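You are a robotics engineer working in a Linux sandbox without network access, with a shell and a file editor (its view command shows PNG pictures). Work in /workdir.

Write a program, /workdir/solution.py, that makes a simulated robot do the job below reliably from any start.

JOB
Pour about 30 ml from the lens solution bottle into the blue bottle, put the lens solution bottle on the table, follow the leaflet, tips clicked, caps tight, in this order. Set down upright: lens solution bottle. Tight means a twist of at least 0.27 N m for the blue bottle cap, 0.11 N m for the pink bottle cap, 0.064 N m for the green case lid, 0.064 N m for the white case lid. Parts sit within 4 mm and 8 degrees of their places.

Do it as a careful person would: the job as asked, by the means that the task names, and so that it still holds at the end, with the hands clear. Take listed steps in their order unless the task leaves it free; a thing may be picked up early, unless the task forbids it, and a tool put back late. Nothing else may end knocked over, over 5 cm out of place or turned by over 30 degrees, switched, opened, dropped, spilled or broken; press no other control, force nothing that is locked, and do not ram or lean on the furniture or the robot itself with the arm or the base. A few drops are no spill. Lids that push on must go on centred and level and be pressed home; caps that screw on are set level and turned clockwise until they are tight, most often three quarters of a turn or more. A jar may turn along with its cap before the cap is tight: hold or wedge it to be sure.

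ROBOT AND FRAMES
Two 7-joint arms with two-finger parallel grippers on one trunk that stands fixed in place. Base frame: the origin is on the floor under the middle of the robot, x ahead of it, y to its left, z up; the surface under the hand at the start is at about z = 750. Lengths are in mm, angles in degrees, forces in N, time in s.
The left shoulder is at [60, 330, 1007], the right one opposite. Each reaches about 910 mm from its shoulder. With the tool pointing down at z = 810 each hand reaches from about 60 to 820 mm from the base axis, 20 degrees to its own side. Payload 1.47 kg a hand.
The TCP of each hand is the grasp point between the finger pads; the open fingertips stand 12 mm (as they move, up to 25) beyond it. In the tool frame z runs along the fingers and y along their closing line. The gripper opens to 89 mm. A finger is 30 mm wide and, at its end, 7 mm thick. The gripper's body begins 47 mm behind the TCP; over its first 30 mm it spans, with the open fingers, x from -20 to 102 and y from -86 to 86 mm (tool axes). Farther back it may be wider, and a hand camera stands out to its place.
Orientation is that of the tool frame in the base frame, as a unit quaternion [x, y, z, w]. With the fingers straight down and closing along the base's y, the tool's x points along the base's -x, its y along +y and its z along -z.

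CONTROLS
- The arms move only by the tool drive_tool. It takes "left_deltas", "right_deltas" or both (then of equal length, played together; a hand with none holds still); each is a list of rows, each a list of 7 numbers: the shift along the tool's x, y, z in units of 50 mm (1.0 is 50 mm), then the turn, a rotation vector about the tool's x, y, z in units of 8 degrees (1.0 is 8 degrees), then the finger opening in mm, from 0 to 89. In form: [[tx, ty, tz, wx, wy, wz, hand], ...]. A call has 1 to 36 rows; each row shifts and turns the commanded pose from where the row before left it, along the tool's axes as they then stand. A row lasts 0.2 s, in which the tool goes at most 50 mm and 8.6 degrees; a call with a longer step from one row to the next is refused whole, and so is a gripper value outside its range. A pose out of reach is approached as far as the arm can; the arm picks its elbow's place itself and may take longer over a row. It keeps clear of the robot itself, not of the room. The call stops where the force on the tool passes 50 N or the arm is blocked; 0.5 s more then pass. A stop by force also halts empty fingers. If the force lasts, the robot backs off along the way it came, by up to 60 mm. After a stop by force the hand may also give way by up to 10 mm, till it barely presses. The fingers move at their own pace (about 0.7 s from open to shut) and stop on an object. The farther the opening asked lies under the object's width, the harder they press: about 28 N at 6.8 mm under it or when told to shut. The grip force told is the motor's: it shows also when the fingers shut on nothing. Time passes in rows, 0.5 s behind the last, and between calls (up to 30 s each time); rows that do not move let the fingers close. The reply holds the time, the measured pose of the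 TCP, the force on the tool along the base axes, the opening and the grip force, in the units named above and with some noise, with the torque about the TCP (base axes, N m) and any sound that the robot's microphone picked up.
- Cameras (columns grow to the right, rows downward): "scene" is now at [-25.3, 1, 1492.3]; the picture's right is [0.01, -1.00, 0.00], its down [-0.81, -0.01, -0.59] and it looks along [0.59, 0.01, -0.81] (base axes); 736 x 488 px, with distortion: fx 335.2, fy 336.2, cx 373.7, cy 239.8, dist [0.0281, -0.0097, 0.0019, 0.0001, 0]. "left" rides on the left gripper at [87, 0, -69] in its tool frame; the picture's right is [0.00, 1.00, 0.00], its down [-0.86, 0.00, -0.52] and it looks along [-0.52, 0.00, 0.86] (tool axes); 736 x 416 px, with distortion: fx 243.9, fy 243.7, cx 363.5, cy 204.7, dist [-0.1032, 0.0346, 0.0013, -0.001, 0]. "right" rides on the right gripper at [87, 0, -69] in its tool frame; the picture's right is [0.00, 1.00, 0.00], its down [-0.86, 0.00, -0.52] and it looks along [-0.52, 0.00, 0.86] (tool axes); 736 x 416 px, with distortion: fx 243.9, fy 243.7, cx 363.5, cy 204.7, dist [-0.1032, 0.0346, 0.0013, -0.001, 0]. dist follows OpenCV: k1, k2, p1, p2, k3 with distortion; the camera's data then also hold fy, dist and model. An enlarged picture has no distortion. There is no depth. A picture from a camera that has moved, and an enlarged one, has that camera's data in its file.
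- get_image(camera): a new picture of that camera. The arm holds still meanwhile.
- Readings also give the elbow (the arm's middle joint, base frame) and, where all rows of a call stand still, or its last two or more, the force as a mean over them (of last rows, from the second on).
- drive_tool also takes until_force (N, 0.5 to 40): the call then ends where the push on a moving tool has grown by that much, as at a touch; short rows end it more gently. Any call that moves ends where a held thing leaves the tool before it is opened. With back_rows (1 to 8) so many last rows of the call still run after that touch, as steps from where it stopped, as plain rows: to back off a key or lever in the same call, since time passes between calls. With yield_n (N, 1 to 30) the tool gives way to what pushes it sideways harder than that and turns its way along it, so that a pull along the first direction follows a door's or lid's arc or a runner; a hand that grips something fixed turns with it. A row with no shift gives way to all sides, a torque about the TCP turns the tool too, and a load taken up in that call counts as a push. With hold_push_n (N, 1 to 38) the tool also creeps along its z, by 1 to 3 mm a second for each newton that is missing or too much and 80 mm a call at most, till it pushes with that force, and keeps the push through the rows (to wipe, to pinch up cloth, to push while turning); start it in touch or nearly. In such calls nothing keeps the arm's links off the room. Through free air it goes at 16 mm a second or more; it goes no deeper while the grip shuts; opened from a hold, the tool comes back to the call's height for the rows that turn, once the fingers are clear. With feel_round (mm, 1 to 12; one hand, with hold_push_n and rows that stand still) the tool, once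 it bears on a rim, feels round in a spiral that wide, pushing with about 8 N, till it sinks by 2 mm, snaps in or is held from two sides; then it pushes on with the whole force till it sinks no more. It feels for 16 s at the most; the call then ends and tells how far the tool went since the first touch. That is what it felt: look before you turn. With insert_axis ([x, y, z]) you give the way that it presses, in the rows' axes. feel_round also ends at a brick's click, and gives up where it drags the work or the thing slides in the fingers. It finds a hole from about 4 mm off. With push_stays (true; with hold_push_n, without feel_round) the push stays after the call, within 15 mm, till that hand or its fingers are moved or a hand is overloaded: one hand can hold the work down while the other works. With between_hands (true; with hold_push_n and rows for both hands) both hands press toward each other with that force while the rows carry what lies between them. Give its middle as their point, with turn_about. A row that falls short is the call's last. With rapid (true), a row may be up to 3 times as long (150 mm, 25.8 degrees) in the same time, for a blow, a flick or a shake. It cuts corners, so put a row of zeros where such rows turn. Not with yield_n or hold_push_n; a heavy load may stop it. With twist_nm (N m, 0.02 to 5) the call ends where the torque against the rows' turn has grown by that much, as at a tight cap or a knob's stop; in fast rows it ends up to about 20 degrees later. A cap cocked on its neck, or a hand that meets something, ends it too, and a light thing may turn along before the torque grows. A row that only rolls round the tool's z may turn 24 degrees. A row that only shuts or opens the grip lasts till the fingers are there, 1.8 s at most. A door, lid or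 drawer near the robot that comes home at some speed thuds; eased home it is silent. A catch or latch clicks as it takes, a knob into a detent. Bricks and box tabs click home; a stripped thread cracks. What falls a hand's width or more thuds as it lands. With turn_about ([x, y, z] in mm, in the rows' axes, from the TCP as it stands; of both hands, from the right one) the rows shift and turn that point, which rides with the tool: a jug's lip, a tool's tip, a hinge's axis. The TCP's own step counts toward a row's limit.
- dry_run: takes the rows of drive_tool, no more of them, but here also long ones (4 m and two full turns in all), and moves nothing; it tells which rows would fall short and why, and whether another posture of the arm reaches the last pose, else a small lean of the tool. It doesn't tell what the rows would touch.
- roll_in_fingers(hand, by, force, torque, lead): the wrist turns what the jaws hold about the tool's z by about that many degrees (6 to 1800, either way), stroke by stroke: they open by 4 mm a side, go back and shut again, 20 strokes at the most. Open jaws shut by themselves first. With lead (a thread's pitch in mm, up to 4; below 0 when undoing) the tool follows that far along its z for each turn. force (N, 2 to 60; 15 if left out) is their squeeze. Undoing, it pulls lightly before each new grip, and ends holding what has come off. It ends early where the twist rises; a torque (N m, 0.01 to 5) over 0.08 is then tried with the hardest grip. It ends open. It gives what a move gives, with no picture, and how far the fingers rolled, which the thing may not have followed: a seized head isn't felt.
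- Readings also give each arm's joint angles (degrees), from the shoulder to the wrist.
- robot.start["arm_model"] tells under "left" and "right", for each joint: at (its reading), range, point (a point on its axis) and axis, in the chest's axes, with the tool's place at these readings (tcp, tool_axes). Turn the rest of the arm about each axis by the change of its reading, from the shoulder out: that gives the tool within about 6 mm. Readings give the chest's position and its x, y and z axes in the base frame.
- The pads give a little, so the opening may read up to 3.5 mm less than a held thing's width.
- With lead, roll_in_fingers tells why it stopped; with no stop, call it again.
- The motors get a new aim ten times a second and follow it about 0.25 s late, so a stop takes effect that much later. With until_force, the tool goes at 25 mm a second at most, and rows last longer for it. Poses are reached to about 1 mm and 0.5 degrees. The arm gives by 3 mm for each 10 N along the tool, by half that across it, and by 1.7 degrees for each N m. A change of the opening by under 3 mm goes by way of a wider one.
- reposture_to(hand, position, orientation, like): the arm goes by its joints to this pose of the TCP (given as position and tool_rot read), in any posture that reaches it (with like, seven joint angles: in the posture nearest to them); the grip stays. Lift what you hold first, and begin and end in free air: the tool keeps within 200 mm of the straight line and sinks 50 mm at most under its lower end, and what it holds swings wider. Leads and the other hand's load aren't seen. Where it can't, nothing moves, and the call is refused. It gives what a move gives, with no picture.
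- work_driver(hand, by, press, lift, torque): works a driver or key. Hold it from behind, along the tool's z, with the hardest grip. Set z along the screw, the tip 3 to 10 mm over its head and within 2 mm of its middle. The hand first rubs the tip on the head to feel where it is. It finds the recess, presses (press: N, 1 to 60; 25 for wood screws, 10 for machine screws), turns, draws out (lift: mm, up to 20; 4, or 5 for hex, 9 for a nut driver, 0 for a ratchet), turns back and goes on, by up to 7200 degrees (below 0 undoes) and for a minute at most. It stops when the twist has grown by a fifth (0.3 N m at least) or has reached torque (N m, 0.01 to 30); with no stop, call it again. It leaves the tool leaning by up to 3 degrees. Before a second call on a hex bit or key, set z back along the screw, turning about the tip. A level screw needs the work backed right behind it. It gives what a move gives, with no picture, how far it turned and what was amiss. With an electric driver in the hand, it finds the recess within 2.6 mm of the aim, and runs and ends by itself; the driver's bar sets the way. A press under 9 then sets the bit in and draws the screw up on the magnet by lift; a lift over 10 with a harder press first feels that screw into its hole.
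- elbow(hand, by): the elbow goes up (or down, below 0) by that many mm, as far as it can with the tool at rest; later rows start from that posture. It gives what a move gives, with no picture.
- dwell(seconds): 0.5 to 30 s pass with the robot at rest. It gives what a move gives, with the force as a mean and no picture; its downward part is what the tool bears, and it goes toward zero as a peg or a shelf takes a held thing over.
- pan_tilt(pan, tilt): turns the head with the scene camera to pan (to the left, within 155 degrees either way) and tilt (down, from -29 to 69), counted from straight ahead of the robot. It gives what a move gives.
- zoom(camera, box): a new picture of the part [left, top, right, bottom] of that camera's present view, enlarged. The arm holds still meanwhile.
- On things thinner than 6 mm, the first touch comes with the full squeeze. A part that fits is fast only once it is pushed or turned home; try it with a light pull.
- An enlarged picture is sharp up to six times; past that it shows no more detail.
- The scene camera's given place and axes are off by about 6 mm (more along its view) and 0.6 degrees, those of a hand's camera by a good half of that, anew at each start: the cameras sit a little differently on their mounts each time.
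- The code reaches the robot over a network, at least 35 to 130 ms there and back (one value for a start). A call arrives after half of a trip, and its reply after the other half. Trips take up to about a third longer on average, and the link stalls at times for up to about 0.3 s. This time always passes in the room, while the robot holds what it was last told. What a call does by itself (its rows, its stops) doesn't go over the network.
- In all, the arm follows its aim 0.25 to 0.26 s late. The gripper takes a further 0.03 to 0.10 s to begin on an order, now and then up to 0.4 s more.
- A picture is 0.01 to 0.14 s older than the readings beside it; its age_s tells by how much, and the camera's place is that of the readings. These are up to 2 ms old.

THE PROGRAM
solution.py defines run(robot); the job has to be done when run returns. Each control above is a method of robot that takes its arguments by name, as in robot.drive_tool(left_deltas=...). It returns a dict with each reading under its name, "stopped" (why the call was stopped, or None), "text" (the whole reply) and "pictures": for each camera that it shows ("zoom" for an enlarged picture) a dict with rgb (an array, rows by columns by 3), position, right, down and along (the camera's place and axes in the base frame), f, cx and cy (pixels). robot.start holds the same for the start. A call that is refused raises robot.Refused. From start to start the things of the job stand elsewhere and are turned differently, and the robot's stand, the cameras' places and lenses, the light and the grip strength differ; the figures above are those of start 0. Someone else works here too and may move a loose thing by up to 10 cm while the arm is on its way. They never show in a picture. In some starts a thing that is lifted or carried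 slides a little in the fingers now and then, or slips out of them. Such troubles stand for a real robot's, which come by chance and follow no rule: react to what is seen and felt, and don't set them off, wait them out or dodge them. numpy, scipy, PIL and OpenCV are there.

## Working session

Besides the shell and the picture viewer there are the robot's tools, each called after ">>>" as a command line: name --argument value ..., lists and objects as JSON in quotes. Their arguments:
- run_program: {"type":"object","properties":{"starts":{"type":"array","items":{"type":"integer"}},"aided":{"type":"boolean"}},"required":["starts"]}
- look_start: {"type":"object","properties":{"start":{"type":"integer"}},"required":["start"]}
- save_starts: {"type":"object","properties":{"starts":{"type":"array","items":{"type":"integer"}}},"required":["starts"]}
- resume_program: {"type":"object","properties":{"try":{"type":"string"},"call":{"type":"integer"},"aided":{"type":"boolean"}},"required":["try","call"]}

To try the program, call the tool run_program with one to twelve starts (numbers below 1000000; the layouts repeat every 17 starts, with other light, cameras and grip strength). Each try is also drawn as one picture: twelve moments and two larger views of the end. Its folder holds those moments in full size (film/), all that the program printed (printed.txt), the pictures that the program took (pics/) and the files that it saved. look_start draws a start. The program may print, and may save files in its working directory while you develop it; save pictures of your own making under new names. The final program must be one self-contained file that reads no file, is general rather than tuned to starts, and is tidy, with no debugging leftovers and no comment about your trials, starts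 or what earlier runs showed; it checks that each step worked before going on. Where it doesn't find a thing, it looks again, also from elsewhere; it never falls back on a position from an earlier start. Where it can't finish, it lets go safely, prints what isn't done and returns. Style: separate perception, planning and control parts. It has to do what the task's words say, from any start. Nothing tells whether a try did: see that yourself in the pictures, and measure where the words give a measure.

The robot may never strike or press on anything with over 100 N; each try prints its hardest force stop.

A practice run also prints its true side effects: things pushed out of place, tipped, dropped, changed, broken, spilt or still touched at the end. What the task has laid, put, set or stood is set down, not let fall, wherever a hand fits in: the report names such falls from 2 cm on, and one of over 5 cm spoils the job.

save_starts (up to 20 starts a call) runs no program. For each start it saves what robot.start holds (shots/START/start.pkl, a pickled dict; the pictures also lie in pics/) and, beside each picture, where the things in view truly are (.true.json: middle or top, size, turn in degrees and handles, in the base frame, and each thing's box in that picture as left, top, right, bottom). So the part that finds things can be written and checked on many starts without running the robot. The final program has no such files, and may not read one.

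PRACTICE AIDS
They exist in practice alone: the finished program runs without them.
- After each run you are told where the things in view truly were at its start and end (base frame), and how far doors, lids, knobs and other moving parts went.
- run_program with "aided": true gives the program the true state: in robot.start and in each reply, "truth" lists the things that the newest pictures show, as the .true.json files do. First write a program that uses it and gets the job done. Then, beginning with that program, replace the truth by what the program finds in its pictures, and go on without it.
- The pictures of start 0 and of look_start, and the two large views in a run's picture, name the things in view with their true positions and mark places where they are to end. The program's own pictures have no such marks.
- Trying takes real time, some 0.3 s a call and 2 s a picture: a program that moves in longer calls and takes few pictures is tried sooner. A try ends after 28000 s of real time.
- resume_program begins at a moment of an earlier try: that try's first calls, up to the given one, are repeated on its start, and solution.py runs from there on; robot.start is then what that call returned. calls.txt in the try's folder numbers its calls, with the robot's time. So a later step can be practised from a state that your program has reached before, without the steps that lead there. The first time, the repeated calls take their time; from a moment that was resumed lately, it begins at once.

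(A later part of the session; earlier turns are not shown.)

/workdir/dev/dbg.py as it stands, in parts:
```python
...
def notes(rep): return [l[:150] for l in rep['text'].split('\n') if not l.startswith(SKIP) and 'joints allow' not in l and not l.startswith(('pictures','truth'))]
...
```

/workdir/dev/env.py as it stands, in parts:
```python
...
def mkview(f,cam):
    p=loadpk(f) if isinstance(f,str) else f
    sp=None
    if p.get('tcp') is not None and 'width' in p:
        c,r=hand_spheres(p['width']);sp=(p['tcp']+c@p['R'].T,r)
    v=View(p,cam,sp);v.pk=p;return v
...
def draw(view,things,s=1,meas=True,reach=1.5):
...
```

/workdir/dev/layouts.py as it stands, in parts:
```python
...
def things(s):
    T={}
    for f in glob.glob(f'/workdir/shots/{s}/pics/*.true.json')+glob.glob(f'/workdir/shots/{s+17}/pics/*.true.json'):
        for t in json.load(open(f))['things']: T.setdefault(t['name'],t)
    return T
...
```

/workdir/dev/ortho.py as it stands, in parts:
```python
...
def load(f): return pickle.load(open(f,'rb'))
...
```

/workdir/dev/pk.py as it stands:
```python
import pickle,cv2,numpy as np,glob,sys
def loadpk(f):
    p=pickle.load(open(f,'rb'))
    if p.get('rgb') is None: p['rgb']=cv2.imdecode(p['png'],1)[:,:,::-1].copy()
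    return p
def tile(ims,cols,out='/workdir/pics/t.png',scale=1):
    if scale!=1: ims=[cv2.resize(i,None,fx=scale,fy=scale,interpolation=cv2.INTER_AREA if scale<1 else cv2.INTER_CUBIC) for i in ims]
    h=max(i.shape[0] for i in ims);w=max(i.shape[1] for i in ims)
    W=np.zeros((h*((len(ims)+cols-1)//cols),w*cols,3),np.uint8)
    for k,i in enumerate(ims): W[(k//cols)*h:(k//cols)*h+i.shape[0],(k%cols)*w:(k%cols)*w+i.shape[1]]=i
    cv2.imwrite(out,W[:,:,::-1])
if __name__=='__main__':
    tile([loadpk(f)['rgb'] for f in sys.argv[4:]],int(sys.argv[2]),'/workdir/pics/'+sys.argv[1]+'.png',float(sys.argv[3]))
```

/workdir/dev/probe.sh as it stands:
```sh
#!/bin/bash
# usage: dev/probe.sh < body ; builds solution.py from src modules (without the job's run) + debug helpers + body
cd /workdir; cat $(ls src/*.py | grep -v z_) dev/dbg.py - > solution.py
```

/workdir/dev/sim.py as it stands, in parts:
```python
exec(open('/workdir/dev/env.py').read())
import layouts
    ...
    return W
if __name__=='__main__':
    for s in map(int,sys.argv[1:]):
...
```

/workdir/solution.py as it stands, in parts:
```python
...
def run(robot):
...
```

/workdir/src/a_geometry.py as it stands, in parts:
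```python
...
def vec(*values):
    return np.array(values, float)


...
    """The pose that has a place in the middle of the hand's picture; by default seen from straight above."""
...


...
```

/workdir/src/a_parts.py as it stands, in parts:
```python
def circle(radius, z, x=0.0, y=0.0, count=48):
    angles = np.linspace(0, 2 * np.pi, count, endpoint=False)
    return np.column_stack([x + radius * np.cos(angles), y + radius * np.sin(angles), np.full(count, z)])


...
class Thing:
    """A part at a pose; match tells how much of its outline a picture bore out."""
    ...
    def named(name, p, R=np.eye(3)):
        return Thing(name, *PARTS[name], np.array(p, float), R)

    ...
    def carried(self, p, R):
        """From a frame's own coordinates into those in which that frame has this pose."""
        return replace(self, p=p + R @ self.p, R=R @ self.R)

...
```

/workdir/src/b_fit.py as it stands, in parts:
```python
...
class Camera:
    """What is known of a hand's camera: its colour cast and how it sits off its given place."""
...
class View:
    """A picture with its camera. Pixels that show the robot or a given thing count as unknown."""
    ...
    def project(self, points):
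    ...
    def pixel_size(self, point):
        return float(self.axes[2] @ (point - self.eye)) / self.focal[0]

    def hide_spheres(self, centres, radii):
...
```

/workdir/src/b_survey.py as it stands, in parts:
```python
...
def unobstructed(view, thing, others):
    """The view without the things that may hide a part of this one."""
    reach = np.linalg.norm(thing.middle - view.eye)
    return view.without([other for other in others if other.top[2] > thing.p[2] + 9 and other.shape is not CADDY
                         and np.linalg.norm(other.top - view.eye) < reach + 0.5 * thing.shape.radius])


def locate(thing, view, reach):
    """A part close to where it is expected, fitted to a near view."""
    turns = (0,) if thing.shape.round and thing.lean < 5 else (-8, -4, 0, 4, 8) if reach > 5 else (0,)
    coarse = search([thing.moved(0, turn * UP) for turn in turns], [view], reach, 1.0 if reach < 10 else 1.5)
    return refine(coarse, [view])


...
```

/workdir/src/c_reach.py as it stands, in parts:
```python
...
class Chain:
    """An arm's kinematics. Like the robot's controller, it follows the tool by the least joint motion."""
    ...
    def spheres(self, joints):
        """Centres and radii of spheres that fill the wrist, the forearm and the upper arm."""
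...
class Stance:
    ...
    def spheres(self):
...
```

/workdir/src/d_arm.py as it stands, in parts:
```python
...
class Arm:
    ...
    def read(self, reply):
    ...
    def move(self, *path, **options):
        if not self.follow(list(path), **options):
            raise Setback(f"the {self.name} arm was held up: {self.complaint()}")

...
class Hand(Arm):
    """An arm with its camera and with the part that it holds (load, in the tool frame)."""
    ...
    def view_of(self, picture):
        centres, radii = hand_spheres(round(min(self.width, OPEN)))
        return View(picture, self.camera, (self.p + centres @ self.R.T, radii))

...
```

```bash
cd /workdir && cat > dev/vw.py <<'E'
# usage: vw.py cols  run:n[:thing] ...   overlays of believed things
exec(open('/workdir/dev/env.py').read())
def lv(run,n):
    p=loadpk(glob.glob(f'/workdir/runs/{run}/v{int(n):03d}.pk')[0]);v=mkview(p,Camera(*p['camera']))
    mk=lambda t:replace(Thing.named(*t[:3]),match=t[3])
    v.things={t[0]:mk(t) for t in p['things']};v.load=p['load'] and mk(p['load']);v.T={t['name']:t for t in p['truth']}
    v.hide_spheres(*p['other'][4])
    if v.load: v.things[v.load.name]=v.load.carried(p['tcp'],p['R'])
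    return v
if __name__=='__main__':
    ims=[]
    for a in sys.argv[2:]:
        run,n,*nm=a.split(':');v=lv(run.replace('_','_start'),n)
        ts=[v.things[x.replace('_',' ')] for x in nm if x!='fit']
        if 'fit' in nm: ts=[locate(t,unobstructed(v,t,[o for o in v.things.values() if o is not t]),5) for t in ts]
        im=draw(v,ts) if nm else v.rgb;ims.append(cv2.resize(im,None,fx=480/im.shape[1],fy=480/im.shape[1],interpolation=cv2.INTER_AREA))
    tile(ims,int(sys.argv[1]))
E
for s in 2 5; do grep -E 'SETBACK|!|inserted|stroke|screw' runs/028_start$s/log.txt | cut -c1-150 | head -34; grep -c 'touch True' runs/028_start$s/log.txt; done; python3 dev/vw.py 3 028_6:18:blue_bottle:fit 028_6:19:caddy:fit 028_6:20:blue_bottle 028_6:21:blue_bottle 028_6:23:pink_bottle:fit 028_6:26:pink_bottle
```

```text
 201 c118   inserted [-1.56 -0.31  0.39]
 243 c144   inserted [-0.12  0.49  0.19]
 282 c169    ! drive_tool heard: snap
 282 c169   inserted [ 0.91 -1.18  0.19]
 326 c196    ! drive_tool heard: snap
 326 c196   inserted [ 1.06 -0.4   0.29]
 371 c228   inserted [-0.7  -0.19 -2.11]
 414 c256   inserted [-0.9  -0.29 -0.21]
 444 c271 screw blue cap left h144..84
 530 c331   stroke 0.440 left 36 F [-0.28 -1.35  4.27] w 32.2
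 584 c359 screw pink cap right h-90..-150
 670 c421   stroke 0.377 left 27 F [-0.05  2.16  4.36] w 31.8
 730 c458   inserted [ 0.25 -0.17  0.29]
 769 c479    SETBACK in locate the caddy is not where it was
 769 c479 SETBACK green lid the caddy is not where it was
 794 c493    SETBACK in locate the caddy is not where it was
 794 c493 SETBACK green lid the caddy is not where it was
 811 c504    SETBACK in locate the caddy is not where it was
 811 c504 SETBACK green lid the caddy is not where it was
13
 166 c86   inserted [-0.21 -0.47  0.17]
 212 c115   inserted [ 0.61 -0.04  0.67]
 249 c140    ! drive_tool heard: snap
 249 c140   inserted [ 1.6  -0.75 -0.73]
 295 c170    ! drive_tool heard: snap
 295 c170   inserted [ 0.31 -0.48  0.47]
 333 c194   inserted [ 0.29  0.63 -0.33]
 377 c226   inserted [ 0.59 -0.08 -0.73]
 407 c241 screw blue cap left h132..72
 458 c268   stroke 0.040 left 0 F [-3.5  2.8  7.2] w 32.6
 489 c297   stroke 0.467 left 36 F [ 1.18 -2.13  5.01] w 32.1
 529 c314    ! drive_tool the left forearm leant on something, up to 7 N
 530 c316    ! drive_tool the left forearm leant on something, up to 5 N
 536 c320 screw pink cap right h-90..-150
 620 c381   stroke 0.437 left 28 F [ 2.16 -2.34  2.15] w 32.3
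 635 c390    ! drive_tool the left forearm leant on something, up to 5 N
 666 c409    ! drive_tool stopped in row 12 (left hand): the held thing left the tool; the commanded pose is now the measured one
 666 c409    SETBACK in move the left arm was held up: stopped in row 12 (left hand): the held thing left the tool; the commanded pose is now the meas
 666 c409 SETBACK case the left arm was held up: stopped in row 12 (left hand): the held thing left the tool; the commanded pose is now the measured o
 699 c432   inserted [-0.46  0.13  1.57]
 702 c435    SETBACK in locate the case is not where it was
 702 c435 SETBACK case the case is not where it was
 787 c477    SETBACK in locate the caddy is not where it was
 787 c477 SETBACK green lid the caddy is not where it was
 804 c488    SETBACK in locate the caddy is not where it was
 804 c488 SETBACK green lid the caddy is not where it was
 821 c499    SETBACK in locate the caddy is not where it was
 821 c499 SETBACK green lid the caddy is not where it was
7
```

View /workdir/pics/t.png

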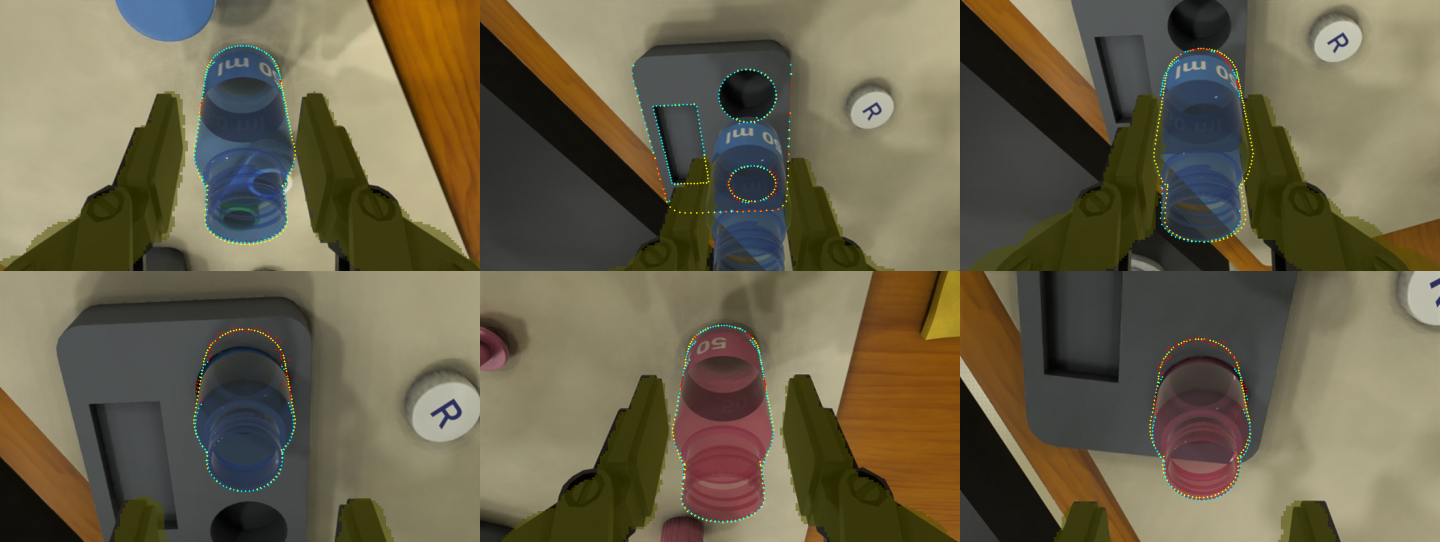

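```bash
cd /workdir && awk '$1>=640 && $1<=790' runs/028_start5/log.txt | cut -c1-190; awk '$1>=725 && $1<=800' runs/028_start2/log.txt | cut -c1-150; sed -n '308,318p' runs/028_start5/calls.txt | cut -c1-120
```

```text
 648 c395 take case left h70 t0 cost 0.2
 653 c398  v57 see case m0.95 at [571.24 180.15 767.  ] err [ 0.24 -0.85  0.  ] lean 0/0 yaw 0.8 moved 0.5
 657 c400   touch False short [ 1.56  0.35 -0.03] F [0.4 1.4 0.3]
 657 c401  v58 see case m0.91 at [571.27 180.2  767.  ] err [ 0.27 -0.8   0.  ] lean 0/0 yaw 0.9 moved 0.1
 661 c406   grip 62.4 28.1 [-0.27 -0.12  0.18]
 666 c409    ! drive_tool stopped in row 12 (left hand): the held thing left the tool; the commanded pose is now the measured one
 666 c409    SETBACK in move the left arm was held up: stopped in row 12 (left hand): the held thing left the tool; the commanded pose is now the measured one
 666 c409 SETBACK case the left arm was held up: stopped in row 12 (left hand): the held thing left the tool; the commanded pose is now the measured one
 683 c419 survey caddy 2/0.95 lens bottle 13/0.47 green lid 1/0.72 white lid 2/0.81 blue bottle 3/0.50 pink bottle 2/0.51 blue tip 2/0.95 pink tip 3/0.91 blue cap 2/0.63 pink cap 3/0.61 61
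 688 c423  v62 see caddy m0.89 at [459.73 -82.5  771.33] err [ 0.73 -1.5  -0.67] lean 0/0 yaw 0.5 moved 3.2
 688 c424  v63 load m0.27 at [471.24 -81.24 828.18] err [ -68.76 -163.24   61.18] lean 35/0 yaw -30.4 slide [0.57 0.06 1.02] believed  -163.13   62.2 ] lean 0/0 yaw -30.4
 699 c432   touch True short [-0.46  0.13  7.37] F [0.4 0.1 0.9]
 699 c432   inserted [-0.46  0.13  1.57]
 702 c435  v64 see case m0.11 at [488.17 -81.71 787.33] err [ -51.83 -163.71   20.33] lean 0/0 yaw -27.5 moved 3.7
 702 c435    SETBACK in locate the case is not where it was
 702 c435 SETBACK case the case is not where it was
 765 c465 survey caddy 2/0.89 lens bottle 1/0.62 green lid 1/0.61 white lid 1/0.68 blue bottle 1/0.50 pink bottle 2/0.51 blue tip 2/0.95 pink tip 2/0.91 blue cap 3/0.63 pink cap 4/0.61 case 
 765 c465 take green lid left h-0 t0 cost 0.5
 773 c468  v71 see green lid m0.93 at [474.02 163.48 764.5 ] err [ 0.02 -1.52  0.5 ] lean 0/0 moved 0.9
 776 c470   touch False short [ 0.28 -0.28  0.37] F [-0.2 -0.2  0.6]
 776 c471  v72 see green lid m0.87 at [474.31 163.57 764.5 ] err [ 0.31 -1.43  0.5 ] lean 0/0 moved 0.3
 778 c472   grip 30.6 27.4 [ 0.11 -0.03  0.05]
 787 c477  v73 see caddy m0.33 at [469.85 -81.27 771.33] err [10.85 -0.27 -0.67] lean 0/0 yaw 0.7 moved 10.2
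 787 c477    SETBACK in locate the caddy is not where it was
 787 c477 SETBACK green lid the caddy is not where it was
 730 c458   touch True short [ 0.25 -0.17  6.09] F [ 0.7 -0.3  1.3]
 730 c458   inserted [ 0.25 -0.17  0.29]
 733 c461  v61 see case m0.95 at [408.5   -8.94 787.61] err [ 1.5  -0.94 -0.39] lean 0/0 yaw 0.7 moved 1.3
 746 c465 take green lid right h0 t0 cost 0.5
 753 c468  v62 see green lid m0.95 at [343.17 242.16 764.5 ] err [ 1.17 -0.84  0.5 ] lean 0/0 moved 0.4
 757 c470   touch False short [ 0.23 -2.36  1.07] F [-0.3  0.  -0.3]
 757 c471  v63 see green lid m0.90 at [342.98 242.38 764.5 ] err [ 0.98 -0.62  0.5 ] lean 0/0 moved 0.3
 760 c474   grip 30.9 23.0 [ 0.19  0.01 -0.05]
 769 c479  v64 see caddy m0.35 at [389.9  -19.3  771.61] err [ 9.9  -8.3  -0.39] lean 0/0 yaw 0.6 moved 12.2
 769 c479    SETBACK in locate the caddy is not where it was
 769 c479 SETBACK green lid the caddy is not where it was
 786 c489 survey caddy 60/0.20 white lid 3/0.59 lens bottle 4/0.41 blue bottle 104/0.46 pink bottle 3/0.54 blue tip 104/0.95 pink tip ?/0.93 blue cap 
 794 c493  v68 see caddy m0.11 at [397.54  40.52 772.  ] err [17.54 51.52  0.  ] lean 0/0 yaw 74.9 moved 7.3
 794 c493    SETBACK in locate the caddy is not where it was
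 794 c493 SETBACK green lid the caddy is not where it was
308 506.4 s dry_run
309 514.2 s drive_tool
310 515.2 s drive_tool
311 516.6 s drive_tool
312 520.4 s dry_run
313 528.2 s drive_tool
314 529.2 s drive_tool
315 529.3 s zoom
316 530.2 s drive_tool
317 533.6 s drive_tool
318 534.4 s drive_tool
```

View /workdir/runs/028_start5/film.png

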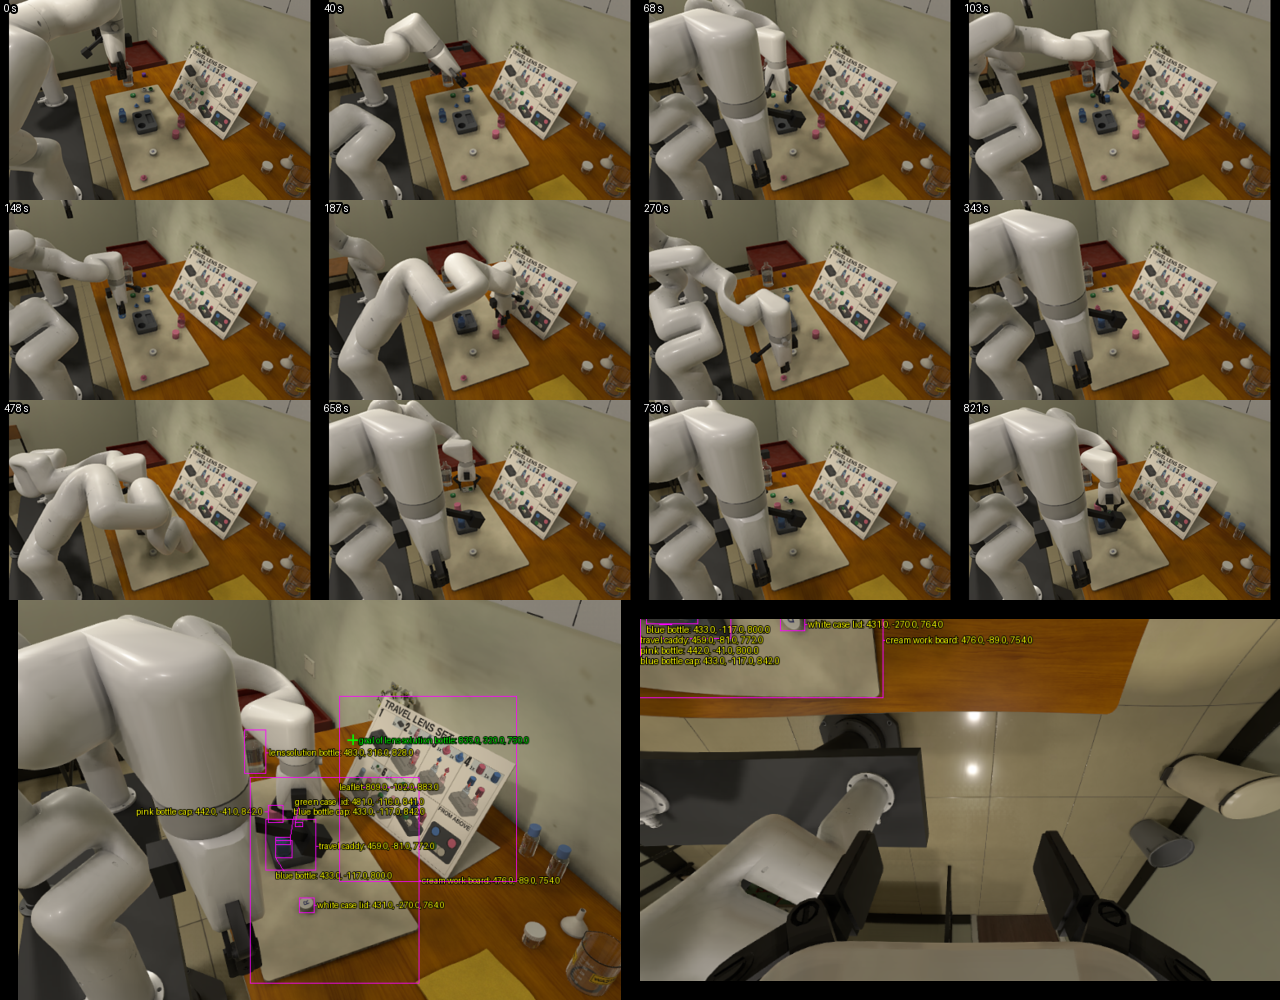

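```bash
cd /workdir && dev/probe.sh <<'E'
def run(robot):
    r=robot.dwell(seconds=.5)
    print(r['left_joint angles'],r['left_position'],r['left_elbow'],r['left_tool_rot'],notes(r))
    s=robot.start;print([k for k in s if 'model' in k])
    ch=Chain(pickle.load(open('/workdir/shots/5/start.pkl','rb')),'left')
    c,rad=ch.spheres(vec(*r['left_joint angles']));print(np.c_[c,rad].round().tolist())
    robot.start={**pickle.load(open('/workdir/shots/5/start.pkl','rb')),**{k:v for k,v in r.items() if k!='pictures'}}
    R=Hand(robot,'right')
    for k,(hd,tilt) in enumerate(((-90,-25),(-130,-35))):
        R.move(pose_looking_at(vec(480,200,900),520,hd,tilt));p=robot.get_image(camera='right')['pictures']['right'];v=R.view_of(p);im=v.rgb.copy()
        for x,q in zip(c,rad): cv2.circle(im,tuple(int(u) for u in v.project(x)),int(q/v.pixel_size(x)),(255,0,0),1)
        cv2.imwrite('o%d.png'%k,im[:,:,::-1])
    p=robot.get_image(camera='scene')['pictures']['scene'];v=View(p,Camera());im=v.rgb.copy()
    for x,q in zip(c,rad): cv2.circle(im,tuple(int(u) for u in v.project(x)),int(q/v.pixel_size(x)),(255,0,0),1)
    cv2.imwrite('o2.png',im[:,:,::-1])
E
```

```text
(no output)
```

>>> resume_program --try "028_start5" --call 314 --aided true

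```text
start 5: the program crashed; ended at 535 s after 3 calls; force stops 0; side effects: solution is still touched; picture: runs/029_start5/film.png
truly, at the start (base frame, mm): lens solution bottle middle [488.0, 308.0, 828.0], turned 126.0 degrees; blue bottle middle [366.0, -18.0, 796.0], turned -46.0 degrees; table top [715.0, -20.0, 750.0], turned -90.0 degrees; travel caddy middle [459.0, -80.0, 772.0], turned 85.0 degrees; pink bottle middle [618.0, -169.0, 796.0], turned -74.0 degrees; twin case middle [571.0, 181.0, 767.0], turned 160.0 degrees; blue dropper tip middle [463.0, 62.0, 770.0], turned 66.0 degrees; blue bottle cap middle [535.0, 89.0, 775.0], turned -92.0 degrees; pink dropper tip middle [352.0, -371.0, 770.0], turned -31.0 degrees; pink bottle cap middle [562.0, -224.0, 775.0], turned 99.0 degrees; green case lid middle [474.0, 165.0, 764.0], turned 175.0 degrees; white case lid middle [431.0, -270.0, 764.0], turned 90.0 degrees; cream work board middle [476.0, -89.0, 754.0], turned -93.0 degrees
truly, at the end (base frame, mm): lens solution bottle middle [483.0, 315.0, 829.0], turned 126.0 degrees; blue bottle middle [433.0, -116.0, 800.0], turned -6.0 degrees; table top [715.0, -20.0, 750.0], turned -90.0 degrees; travel caddy middle [459.0, -80.0, 772.0], turned 85.0 degrees; pink bottle middle [441.0, -40.0, 800.0], turned -124.0 degrees; twin case middle [571.0, 181.0, 767.0], turned 160.0 degrees; blue dropper tip middle [433.0, -116.0, 843.0], turned 65.0 degrees; blue bottle cap middle [433.0, -116.0, 842.0], turned -175.0 degrees; pink dropper tip middle [441.0, -40.0, 843.0], turned 9.0 degrees; pink bottle cap middle [441.0, -40.0, 846.0], turned 103.0 degrees; green case lid middle [474.0, 165.0, 764.0], turned 175.0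 degrees; white case lid middle [431.0, -270.0, 764.0], turned 90.0 degrees; cream work board middle [476.0, -89.0, 754.0], turned -93.0 degrees; leaflet middle [809.0, -102.0, 883.0], turned -79.0 degrees; lens solution bottle flip lid middle [611.0, 362.0, 771.0], turned to -0.0 degrees (shut 0.0, open 150.0); lens solution bottle cap middle [611.0, 361.0, 759.0], turned -75.0 degrees
truly, parts that move: lens solution bottle flip lid turns from 0 (shut) to 150 (open) degrees: -0 at the start, -0 to -0 on the way, -0 at the end
[-16.1, 49.5, 33.2, 103.6, 48.6, 72.5, -138.4] [473.4, 17.7, 823.0] [308.7, 371.5, 1162.8] [-0.398, 0.679, -0.307, -0.535] []
['arm_model']
[[542.0, 239.0, 937.0, 58.0], [520.0, 258.0, 974.0, 52.0], [497.0, 278.0, 1010.0, 52.0], [474.0, 297.0, 1046.0, 52.0], [451.0, 317.0, 1083.0, 52.0], [404.0, 335.0, 1110.0, 62.0], [357.0, 354.0, 1137.0, 62.0], [310.0, 372.0, 1164.0, 62.0], [226.0, 358.0, 1112.0, 70.0], [143.0, 344.0, 1059.0, 70.0], [60.0, 330.0, 1007.0, 70.0]]
Traceback (most recent call last):
  File "solution.py", line 1759, in run
    R.move(pose_looking_at(vec(480,200,900),520,hd,tilt));p=robot.get_image(camera='right')['pictures']['right'];v=R.view_of(p);im=v.rgb.copy()
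                                                                                                                   ~~~~~~~~~^^^
  File "solution.py", line 1727, in g
    if after: after(r,*a,**k)
              ~~~~~^^^^^^^^^^
  File "solution.py", line 1731, in keep
    D.n+=1;J=D.job
             ^^^^^
AttributeError: type object 'D' has no attribute 'job'
```

```bash
cd /workdir; ls; wc -l src/*.py
```

```text
dev
pics
runs
shots
show_truth.py
solution.py
src
start0
  146 src/a_geometry.py
  138 src/a_parts.py
  263 src/b_fit.py
  222 src/b_survey.py
  208 src/c_reach.py
  231 src/c_steps.py
  182 src/d_arm.py
  182 src/e_handling.py
  119 src/f_assembly.py
 1691 total
POUR (run 012): left hand side grasp, camera ON TOP: Rg=Rz(az)@Ry(-(90-20))@DOWN@Rz(180), 72 above table; tip about closing axis; right cam watches at el 25. weight 2.95N, onset ~79deg, ~12ml/deg; slow flow dribbles back ~10mm along the neck. Level visible in blue bottle.
dry_run reply text: 'every row is in reach' | 'left hand would fall short: ...'. drive: '<hand> hand out of reach' in text.
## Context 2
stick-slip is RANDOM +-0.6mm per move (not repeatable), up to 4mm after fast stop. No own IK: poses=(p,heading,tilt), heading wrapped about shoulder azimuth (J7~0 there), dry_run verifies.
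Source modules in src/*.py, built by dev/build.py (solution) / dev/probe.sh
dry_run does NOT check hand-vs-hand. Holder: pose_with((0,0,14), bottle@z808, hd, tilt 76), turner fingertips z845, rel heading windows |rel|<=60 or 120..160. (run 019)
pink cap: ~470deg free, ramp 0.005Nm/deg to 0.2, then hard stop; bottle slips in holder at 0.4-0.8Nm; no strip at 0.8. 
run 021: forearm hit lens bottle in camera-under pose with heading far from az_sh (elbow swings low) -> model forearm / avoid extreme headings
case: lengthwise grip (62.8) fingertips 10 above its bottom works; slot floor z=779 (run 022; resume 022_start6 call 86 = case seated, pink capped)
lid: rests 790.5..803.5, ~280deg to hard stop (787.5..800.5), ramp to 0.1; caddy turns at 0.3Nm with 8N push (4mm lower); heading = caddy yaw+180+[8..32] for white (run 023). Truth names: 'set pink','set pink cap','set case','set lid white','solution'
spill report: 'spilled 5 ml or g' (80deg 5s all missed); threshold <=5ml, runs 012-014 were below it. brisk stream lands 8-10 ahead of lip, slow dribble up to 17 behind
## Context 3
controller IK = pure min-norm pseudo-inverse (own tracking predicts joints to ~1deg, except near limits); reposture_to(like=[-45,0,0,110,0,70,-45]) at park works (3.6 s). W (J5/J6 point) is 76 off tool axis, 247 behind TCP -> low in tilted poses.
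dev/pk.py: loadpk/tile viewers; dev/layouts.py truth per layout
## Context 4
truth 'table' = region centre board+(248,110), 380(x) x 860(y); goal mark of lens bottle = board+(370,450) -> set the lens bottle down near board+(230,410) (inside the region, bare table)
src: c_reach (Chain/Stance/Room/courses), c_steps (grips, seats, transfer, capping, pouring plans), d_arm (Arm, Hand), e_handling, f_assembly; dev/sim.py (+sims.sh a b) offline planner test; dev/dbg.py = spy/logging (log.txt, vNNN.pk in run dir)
```

```bash
cd /workdir; cat src/a_geometry.py src/a_parts.py
```

```text
"""Fill the blue travel bottle and put the travel lens set together.

Lengths are in mm and angles in degrees, in the robot's base frame.
The file has four parts: geometry, perception, planning and control.
"""
import copy
import functools
import itertools
import math
from dataclasses import dataclass, field, replace

import cv2
import numpy as np
from scipy import ndimage
from scipy.spatial import distance
from scipy.spatial.transform import Rotation

# =============================================================================
# Geometry: frames, the hand and the parts
# =============================================================================

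UP = np.array([0.0, 0.0, 1.0])
TOOL_DOWN = np.diag([1.0, -1.0, -1.0])
SHOULDER = {"left": np.array([60.0, 330.0, 1007.0]), "right": np.array([60.0, -330.0, 1007.0])}
SIDE = {"left": 1.0, "right": -1.0}
CAMERA_PLACE = np.array([87.0, 0.0, -69.0])
CAMERA_SIGHT = np.array([-0.517, 0.0, 0.856])
CAMERA_TILT = 31.0
OPEN = 89.0


def vec(*values):
    return np.array(values, float)


def unit(v):
    return v / np.maximum(np.linalg.norm(v, axis=-1, keepdims=True), 1e-9)


def rot_z(angle):
    c, s = math.cos(math.radians(angle)), math.sin(math.radians(angle))
    return np.array([[c, -s, 0.0], [s, c, 0.0], [0.0, 0.0, 1.0]])


def rot_y(angle):
    c, s = math.cos(math.radians(angle)), math.sin(math.radians(angle))
    return np.array([[c, 0.0, s], [0.0, 1.0, 0.0], [-s, 0.0, c]])


def rot_about(rotation_vector):
    return Rotation.from_rotvec(rotation_vector, degrees=True).as_matrix()


def turn_between(first, second):
    """Rotation vector, in the axes of the first frame, that takes it to the second."""
    return Rotation.from_matrix(first.T @ second).as_rotvec(degrees=True)


def bearing(angle):
    return rot_z(angle)[:, 0]


def azimuth(v):
    return math.degrees(math.atan2(v[1], v[0]))


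def wrap(angle, about=0.0):
    return (angle - about + 180.0) % 360.0 - 180.0 + about


def at_height(point, z):
    return vec(point[0], point[1], z)


def flat_distance(a, b):
    return math.hypot(a[0] - b[0], a[1] - b[1])


@dataclass(frozen=True)
class Pose:
    """A pose of the TCP with the fingers' closing line level.

    heading: azimuth of the side of the hand that carries the camera.
    tilt: how far the fingers swing from straight down toward that side.
    """
    p: np.ndarray
    heading: float
    tilt: float = 0.0

    @property
    def R(self):
        return rot_z(self.heading) @ rot_y(-self.tilt) @ TOOL_DOWN

    def shifted(self, shift):
        return replace(self, p=self.p + shift)

    def raised(self, rise):
        return self.shifted(rise * UP)

    def at_height(self, z):
        return replace(self, p=at_height(self.p, z))

    def backed(self, length):
        return self.shifted(-length * self.R[:, 2])

    def turned(self, angle):
        return replace(self, heading=self.heading + angle)

    def toward(self, other, share):
        return Pose(self.p + share * (other.p - self.p),
                    self.heading + share * (other.heading - self.heading),
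                    self.tilt + share * (other.tilt - self.tilt))


def pose_with(tool_point, place, heading, tilt=0.0):
    """The pose that puts a point given in the tool frame at a place."""
    return Pose(place - Pose(place, heading, tilt).R @ tool_point, heading, tilt)


def pose_looking_at(place, length, heading, tilt=CAMERA_TILT):
    """The pose that has a place in the middle of the hand's picture; by default seen from straight above."""
    return pose_with(CAMERA_PLACE + length * CAMERA_SIGHT, place, heading, tilt)


def finger_reach(width):
    """How far the fingertips stand beyond the TCP at this opening."""
    return math.sqrt(55.0 ** 2 - (width / 2 - 9.0) ** 2) - 29.9


@functools.lru_cache(maxsize=None)
def hand_spheres(width):
    """Centres in the tool frame and radii of spheres that fill the hand and wrist."""
    tip, half = finger_reach(width), width / 2
    joint = vec(0, half + 13, tip - 45)
    knee = joint + vec(0, 32 - 0.107 * width, -18 - 0.19 * width)
    one_side = [(x, half + 3.75, tip - back, 3.75) for x in (-11.25, -4, 4, 11.25) for back in (3.75, 11, 19, 27, 36)]
    one_side += [(x, half + 9, tip - back, 5) for x in (-3, 3) for back in (14, 22, 30, 38)]
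    one_side += [(*(joint + share * (knee - joint)), 9) for share in (0, 0.33, 0.67, 1)]
    one_side += [(*(knee + share * (vec(0, 42, -85) - knee)), 9) for share in (0.33, 0.67)]
    one_side += [(x, y, -55, 8) for x in (-14, 14) for y in (8, 25, 41)]
    one_side += [(x, 36, z, 14) for x in (-10, 10) for z in (-70, -90)]
    one_side += [(0, 12, -70, 23), (0, 20, -100, 29), (0, 14, -130, 35)]
    middle = [(0, 0, -165, 42), (0, 0, -200, 48), (0, 0, -245, 55),
              (-45, 0, -92, 16), (-45, 0, -110, 16), (91, 0, -84, 19), (70, 0, -100, 8), (50, 0, -115, 8)]
    spheres = np.array(one_side + [(x, -y, z, r) for x, y, z, r in one_side] + middle, float)
    return spheres[:, :3], spheres[:, 3]


def circle(radius, z, x=0.0, y=0.0, count=48):
    angles = np.linspace(0, 2 * np.pi, count, endpoint=False)
    return np.column_stack([x + radius * np.cos(angles), y + radius * np.sin(angles), np.full(count, z)])


def rounded_box(length, width, corner, z, y=0.0):
    outline = circle(corner, z) @ rot_z(3.75).T
    return outline + np.sign(outline) * (length / 2 - corner, width / 2 - corner, 0) + (0, y, 0)


def turned(*profile, x=0.0):
    """A convex solid of revolution, given as (radius, height) pairs."""
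    return np.vstack([circle(radius, z, x) for radius, z in profile])


@dataclass(frozen=True, eq=False)
class Shape:
    """A part in its own frame: origin in the middle of its foot, z along its axis.

    solids: the corners of convex pieces that make up its silhouette.
    marks: closed lines on top, each with the paint inside it (None: the part's own).
    columns: upright cylinders (x, y, radius, top) that cover it.
    rests: other ways in which it can lie, each as (tilt, height of its middle).
    """
    solids: tuple
    height: float
    radius: float
    columns: tuple
    marks: tuple = ()
    rests: tuple = ()
    round: bool = True

    def surface(self):
        """Points spread over the sides."""
        rings = [solid.reshape(-1, 48, 3)[:, ::3] for solid in self.solids]
        return np.vstack([np.linspace(low, high, 2 + int((high[0, 2] - low[0, 2]) / 14)).reshape(-1, 3)
                          for stack in rings for low, high in zip(stack, stack[1:])])


WELLS = {"blue": vec(-38, 22, 4), "pink": vec(38, 22, 4)}
SLOT = vec(0, -27, 21)
CUPS = {"green": vec(-19, 0, 0), "white": vec(19, 0, 0)}
BOARD_THICKNESS = 8.0
LEAFLET_LEAN = 25.0
LEAFLET_HEIGHT = 265.0

BOARD = Shape((rounded_box(330, 640, 12, 0),), 0.0, 360.0, (), round=False)
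LEAFLET_FOOT = Shape((), 0.0, 210.0, (), round=False)
CADDY = Shape(
    solids=(np.vstack([rounded_box(136, 100, 14, z) for z in (0, 28)]),), height=28.0, radius=68.0,
    columns=tuple((x, y, 27, 28) for x in (-44, -15, 15, 44) for y in (-26, 0, 26)), round=False,
    marks=(*((circle(18.7, 28, *well[:2]), "hollow") for well in WELLS.values()),
           (rounded_box(69.2, 29.2, 0.3, 28, SLOT[1]), "hollow")))
CASE = Shape(
    solids=(np.vstack([rounded_box(68, 28, 8, z) for z in (0, 6)]),
            *(turned((12.5, 6), (12.5, 18), x=cup[0]) for cup in CUPS.values())),
    height=18.0, radius=34.0, round=False,
    columns=((-19, 0, 12.5, 18), (19, 0, 12.5, 18), (-20, 0, 16.5, 6), (0, 0, 15, 6), (20, 0, 16.5, 6)),
    marks=((circle(12.5, 18, -19), "green"), (circle(9.65, 18, -19), "green cup"),
           (circle(12.5, 18, 19), "white"), (circle(9.65, 18, 19), "white cup")))
BOTTLE = Shape(
    solids=(turned((16, 0), (18, 2.6), (18, 52), (15.8, 58), (12, 62)), turned((12, 62), (12, 76))),
    height=76.0, radius=18.0, columns=((0, 0, 18, 60), (0, 0, 13.5, 76)), rests=((90, 18),))
TIP = Shape(
    solids=(turned((7.5, 0), (9.9, 2.7), (9.9, 7.4)), turned((12, 7.4), (12, 9.3)),
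            turned((5.9, 9.3), (5.9, 17), (3.8, 21), (2, 23.6), (0.8, 24))),
    height=24.0, radius=12.0, columns=((0, 0, 12, 10), (0, 0, 6, 24)), rests=((124, 8.5), (70, 12.5)))
CAP = Shape((turned((16.6, 0), (16.6, 32.3), (15.3, 34)),), 34.0, 16.0, ((0, 0, 16.6, 34),), rests=((90, 16.5), (180, 17)))
LID = Shape((turned((15.5, 0), (15.5, 12), (14.6, 13)),), 13.0, 15.5, ((0, 0, 15.5, 13),),
            marks=((circle(15.4, 12.4), None),), rests=((90, 15.5), (180, 6.5)))
LENS_BOTTLE = Shape(
    solids=(turned((31, 0), (33.5, 3), (33.5, 113), (30, 122), (22, 129), (11, 132)), turned((11, 132), (11, 157))),
    height=157.0, radius=33.5, columns=((0, 0, 34, 128), (0, 0, 14, 157)))

PARTS = {
    "caddy": (CADDY, "dark"), "case": (CASE, "green"), "lens bottle": (LENS_BOTTLE, "clear"),
    "blue cap": (CAP, "blue"), "pink cap": (CAP, "pink"),
    "blue tip": (TIP, "blue"), "pink tip": (TIP, "pink"),
    "green lid": (LID, "green"), "white lid": (LID, "white"),
    "blue bottle": (BOTTLE, "blue"), "pink bottle": (BOTTLE, "pink"),
}


@dataclass(frozen=True, eq=False)
class Thing:
    """A part at a pose; match tells how much of its outline a picture bore out."""
    name: str
    shape: Shape
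    paint: str
    p: np.ndarray
    R: np.ndarray = field(default_factory=lambda: np.eye(3))
    match: float = 0.0

    @staticmethod
    def named(name, p, R=np.eye(3)):
        return Thing(name, *PARTS[name], np.array(p, float), R)

    @property
    def yaw(self):
        return azimuth(self.R[:, 0])

    @property
    def lean(self):
        return math.degrees(math.acos(np.clip(self.R[2, 2], -1, 1)))

    @property
    def middle(self):
        return self.at(self.shape.height / 2 * UP)

    @property
    def top(self):
        return self.at(self.shape.height * UP)

    @property
    def columns(self):
        """Upright cylinders (x, y, radius, top) that cover it where it is."""
        if self.lean < 8:
            return [(*self.at(vec(x, y, top / 2))[:2], radius, self.p[2] + top) for x, y, radius, top in self.shape.columns]
        top, radius = self.at(self.shape.surface)[:, 2].max(), self.shape.radius
        return [(*self.at(share * self.shape.height * UP)[:2], radius, top) for share in (0.15, 0.5, 0.85)]

    def at(self, local):
        return self.p + local @ self.R.T

    def moved(self, shift, turn=(0, 0, 0)):
        """Shifted, and turned about its middle by a rotation vector."""
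        spin = rot_about(turn)
        return replace(self, p=self.middle + shift + spin @ (self.p - self.middle), R=spin @ self.R)

    def carried(self, p, R):
        """From a frame's own coordinates into those in which that frame has this pose."""
        return replace(self, p=p + R @ self.p, R=R @ self.R)

    def seen_from(self, p, R):
        return replace(self, p=R.T @ (self.p - p), R=R.T @ self.R)
```

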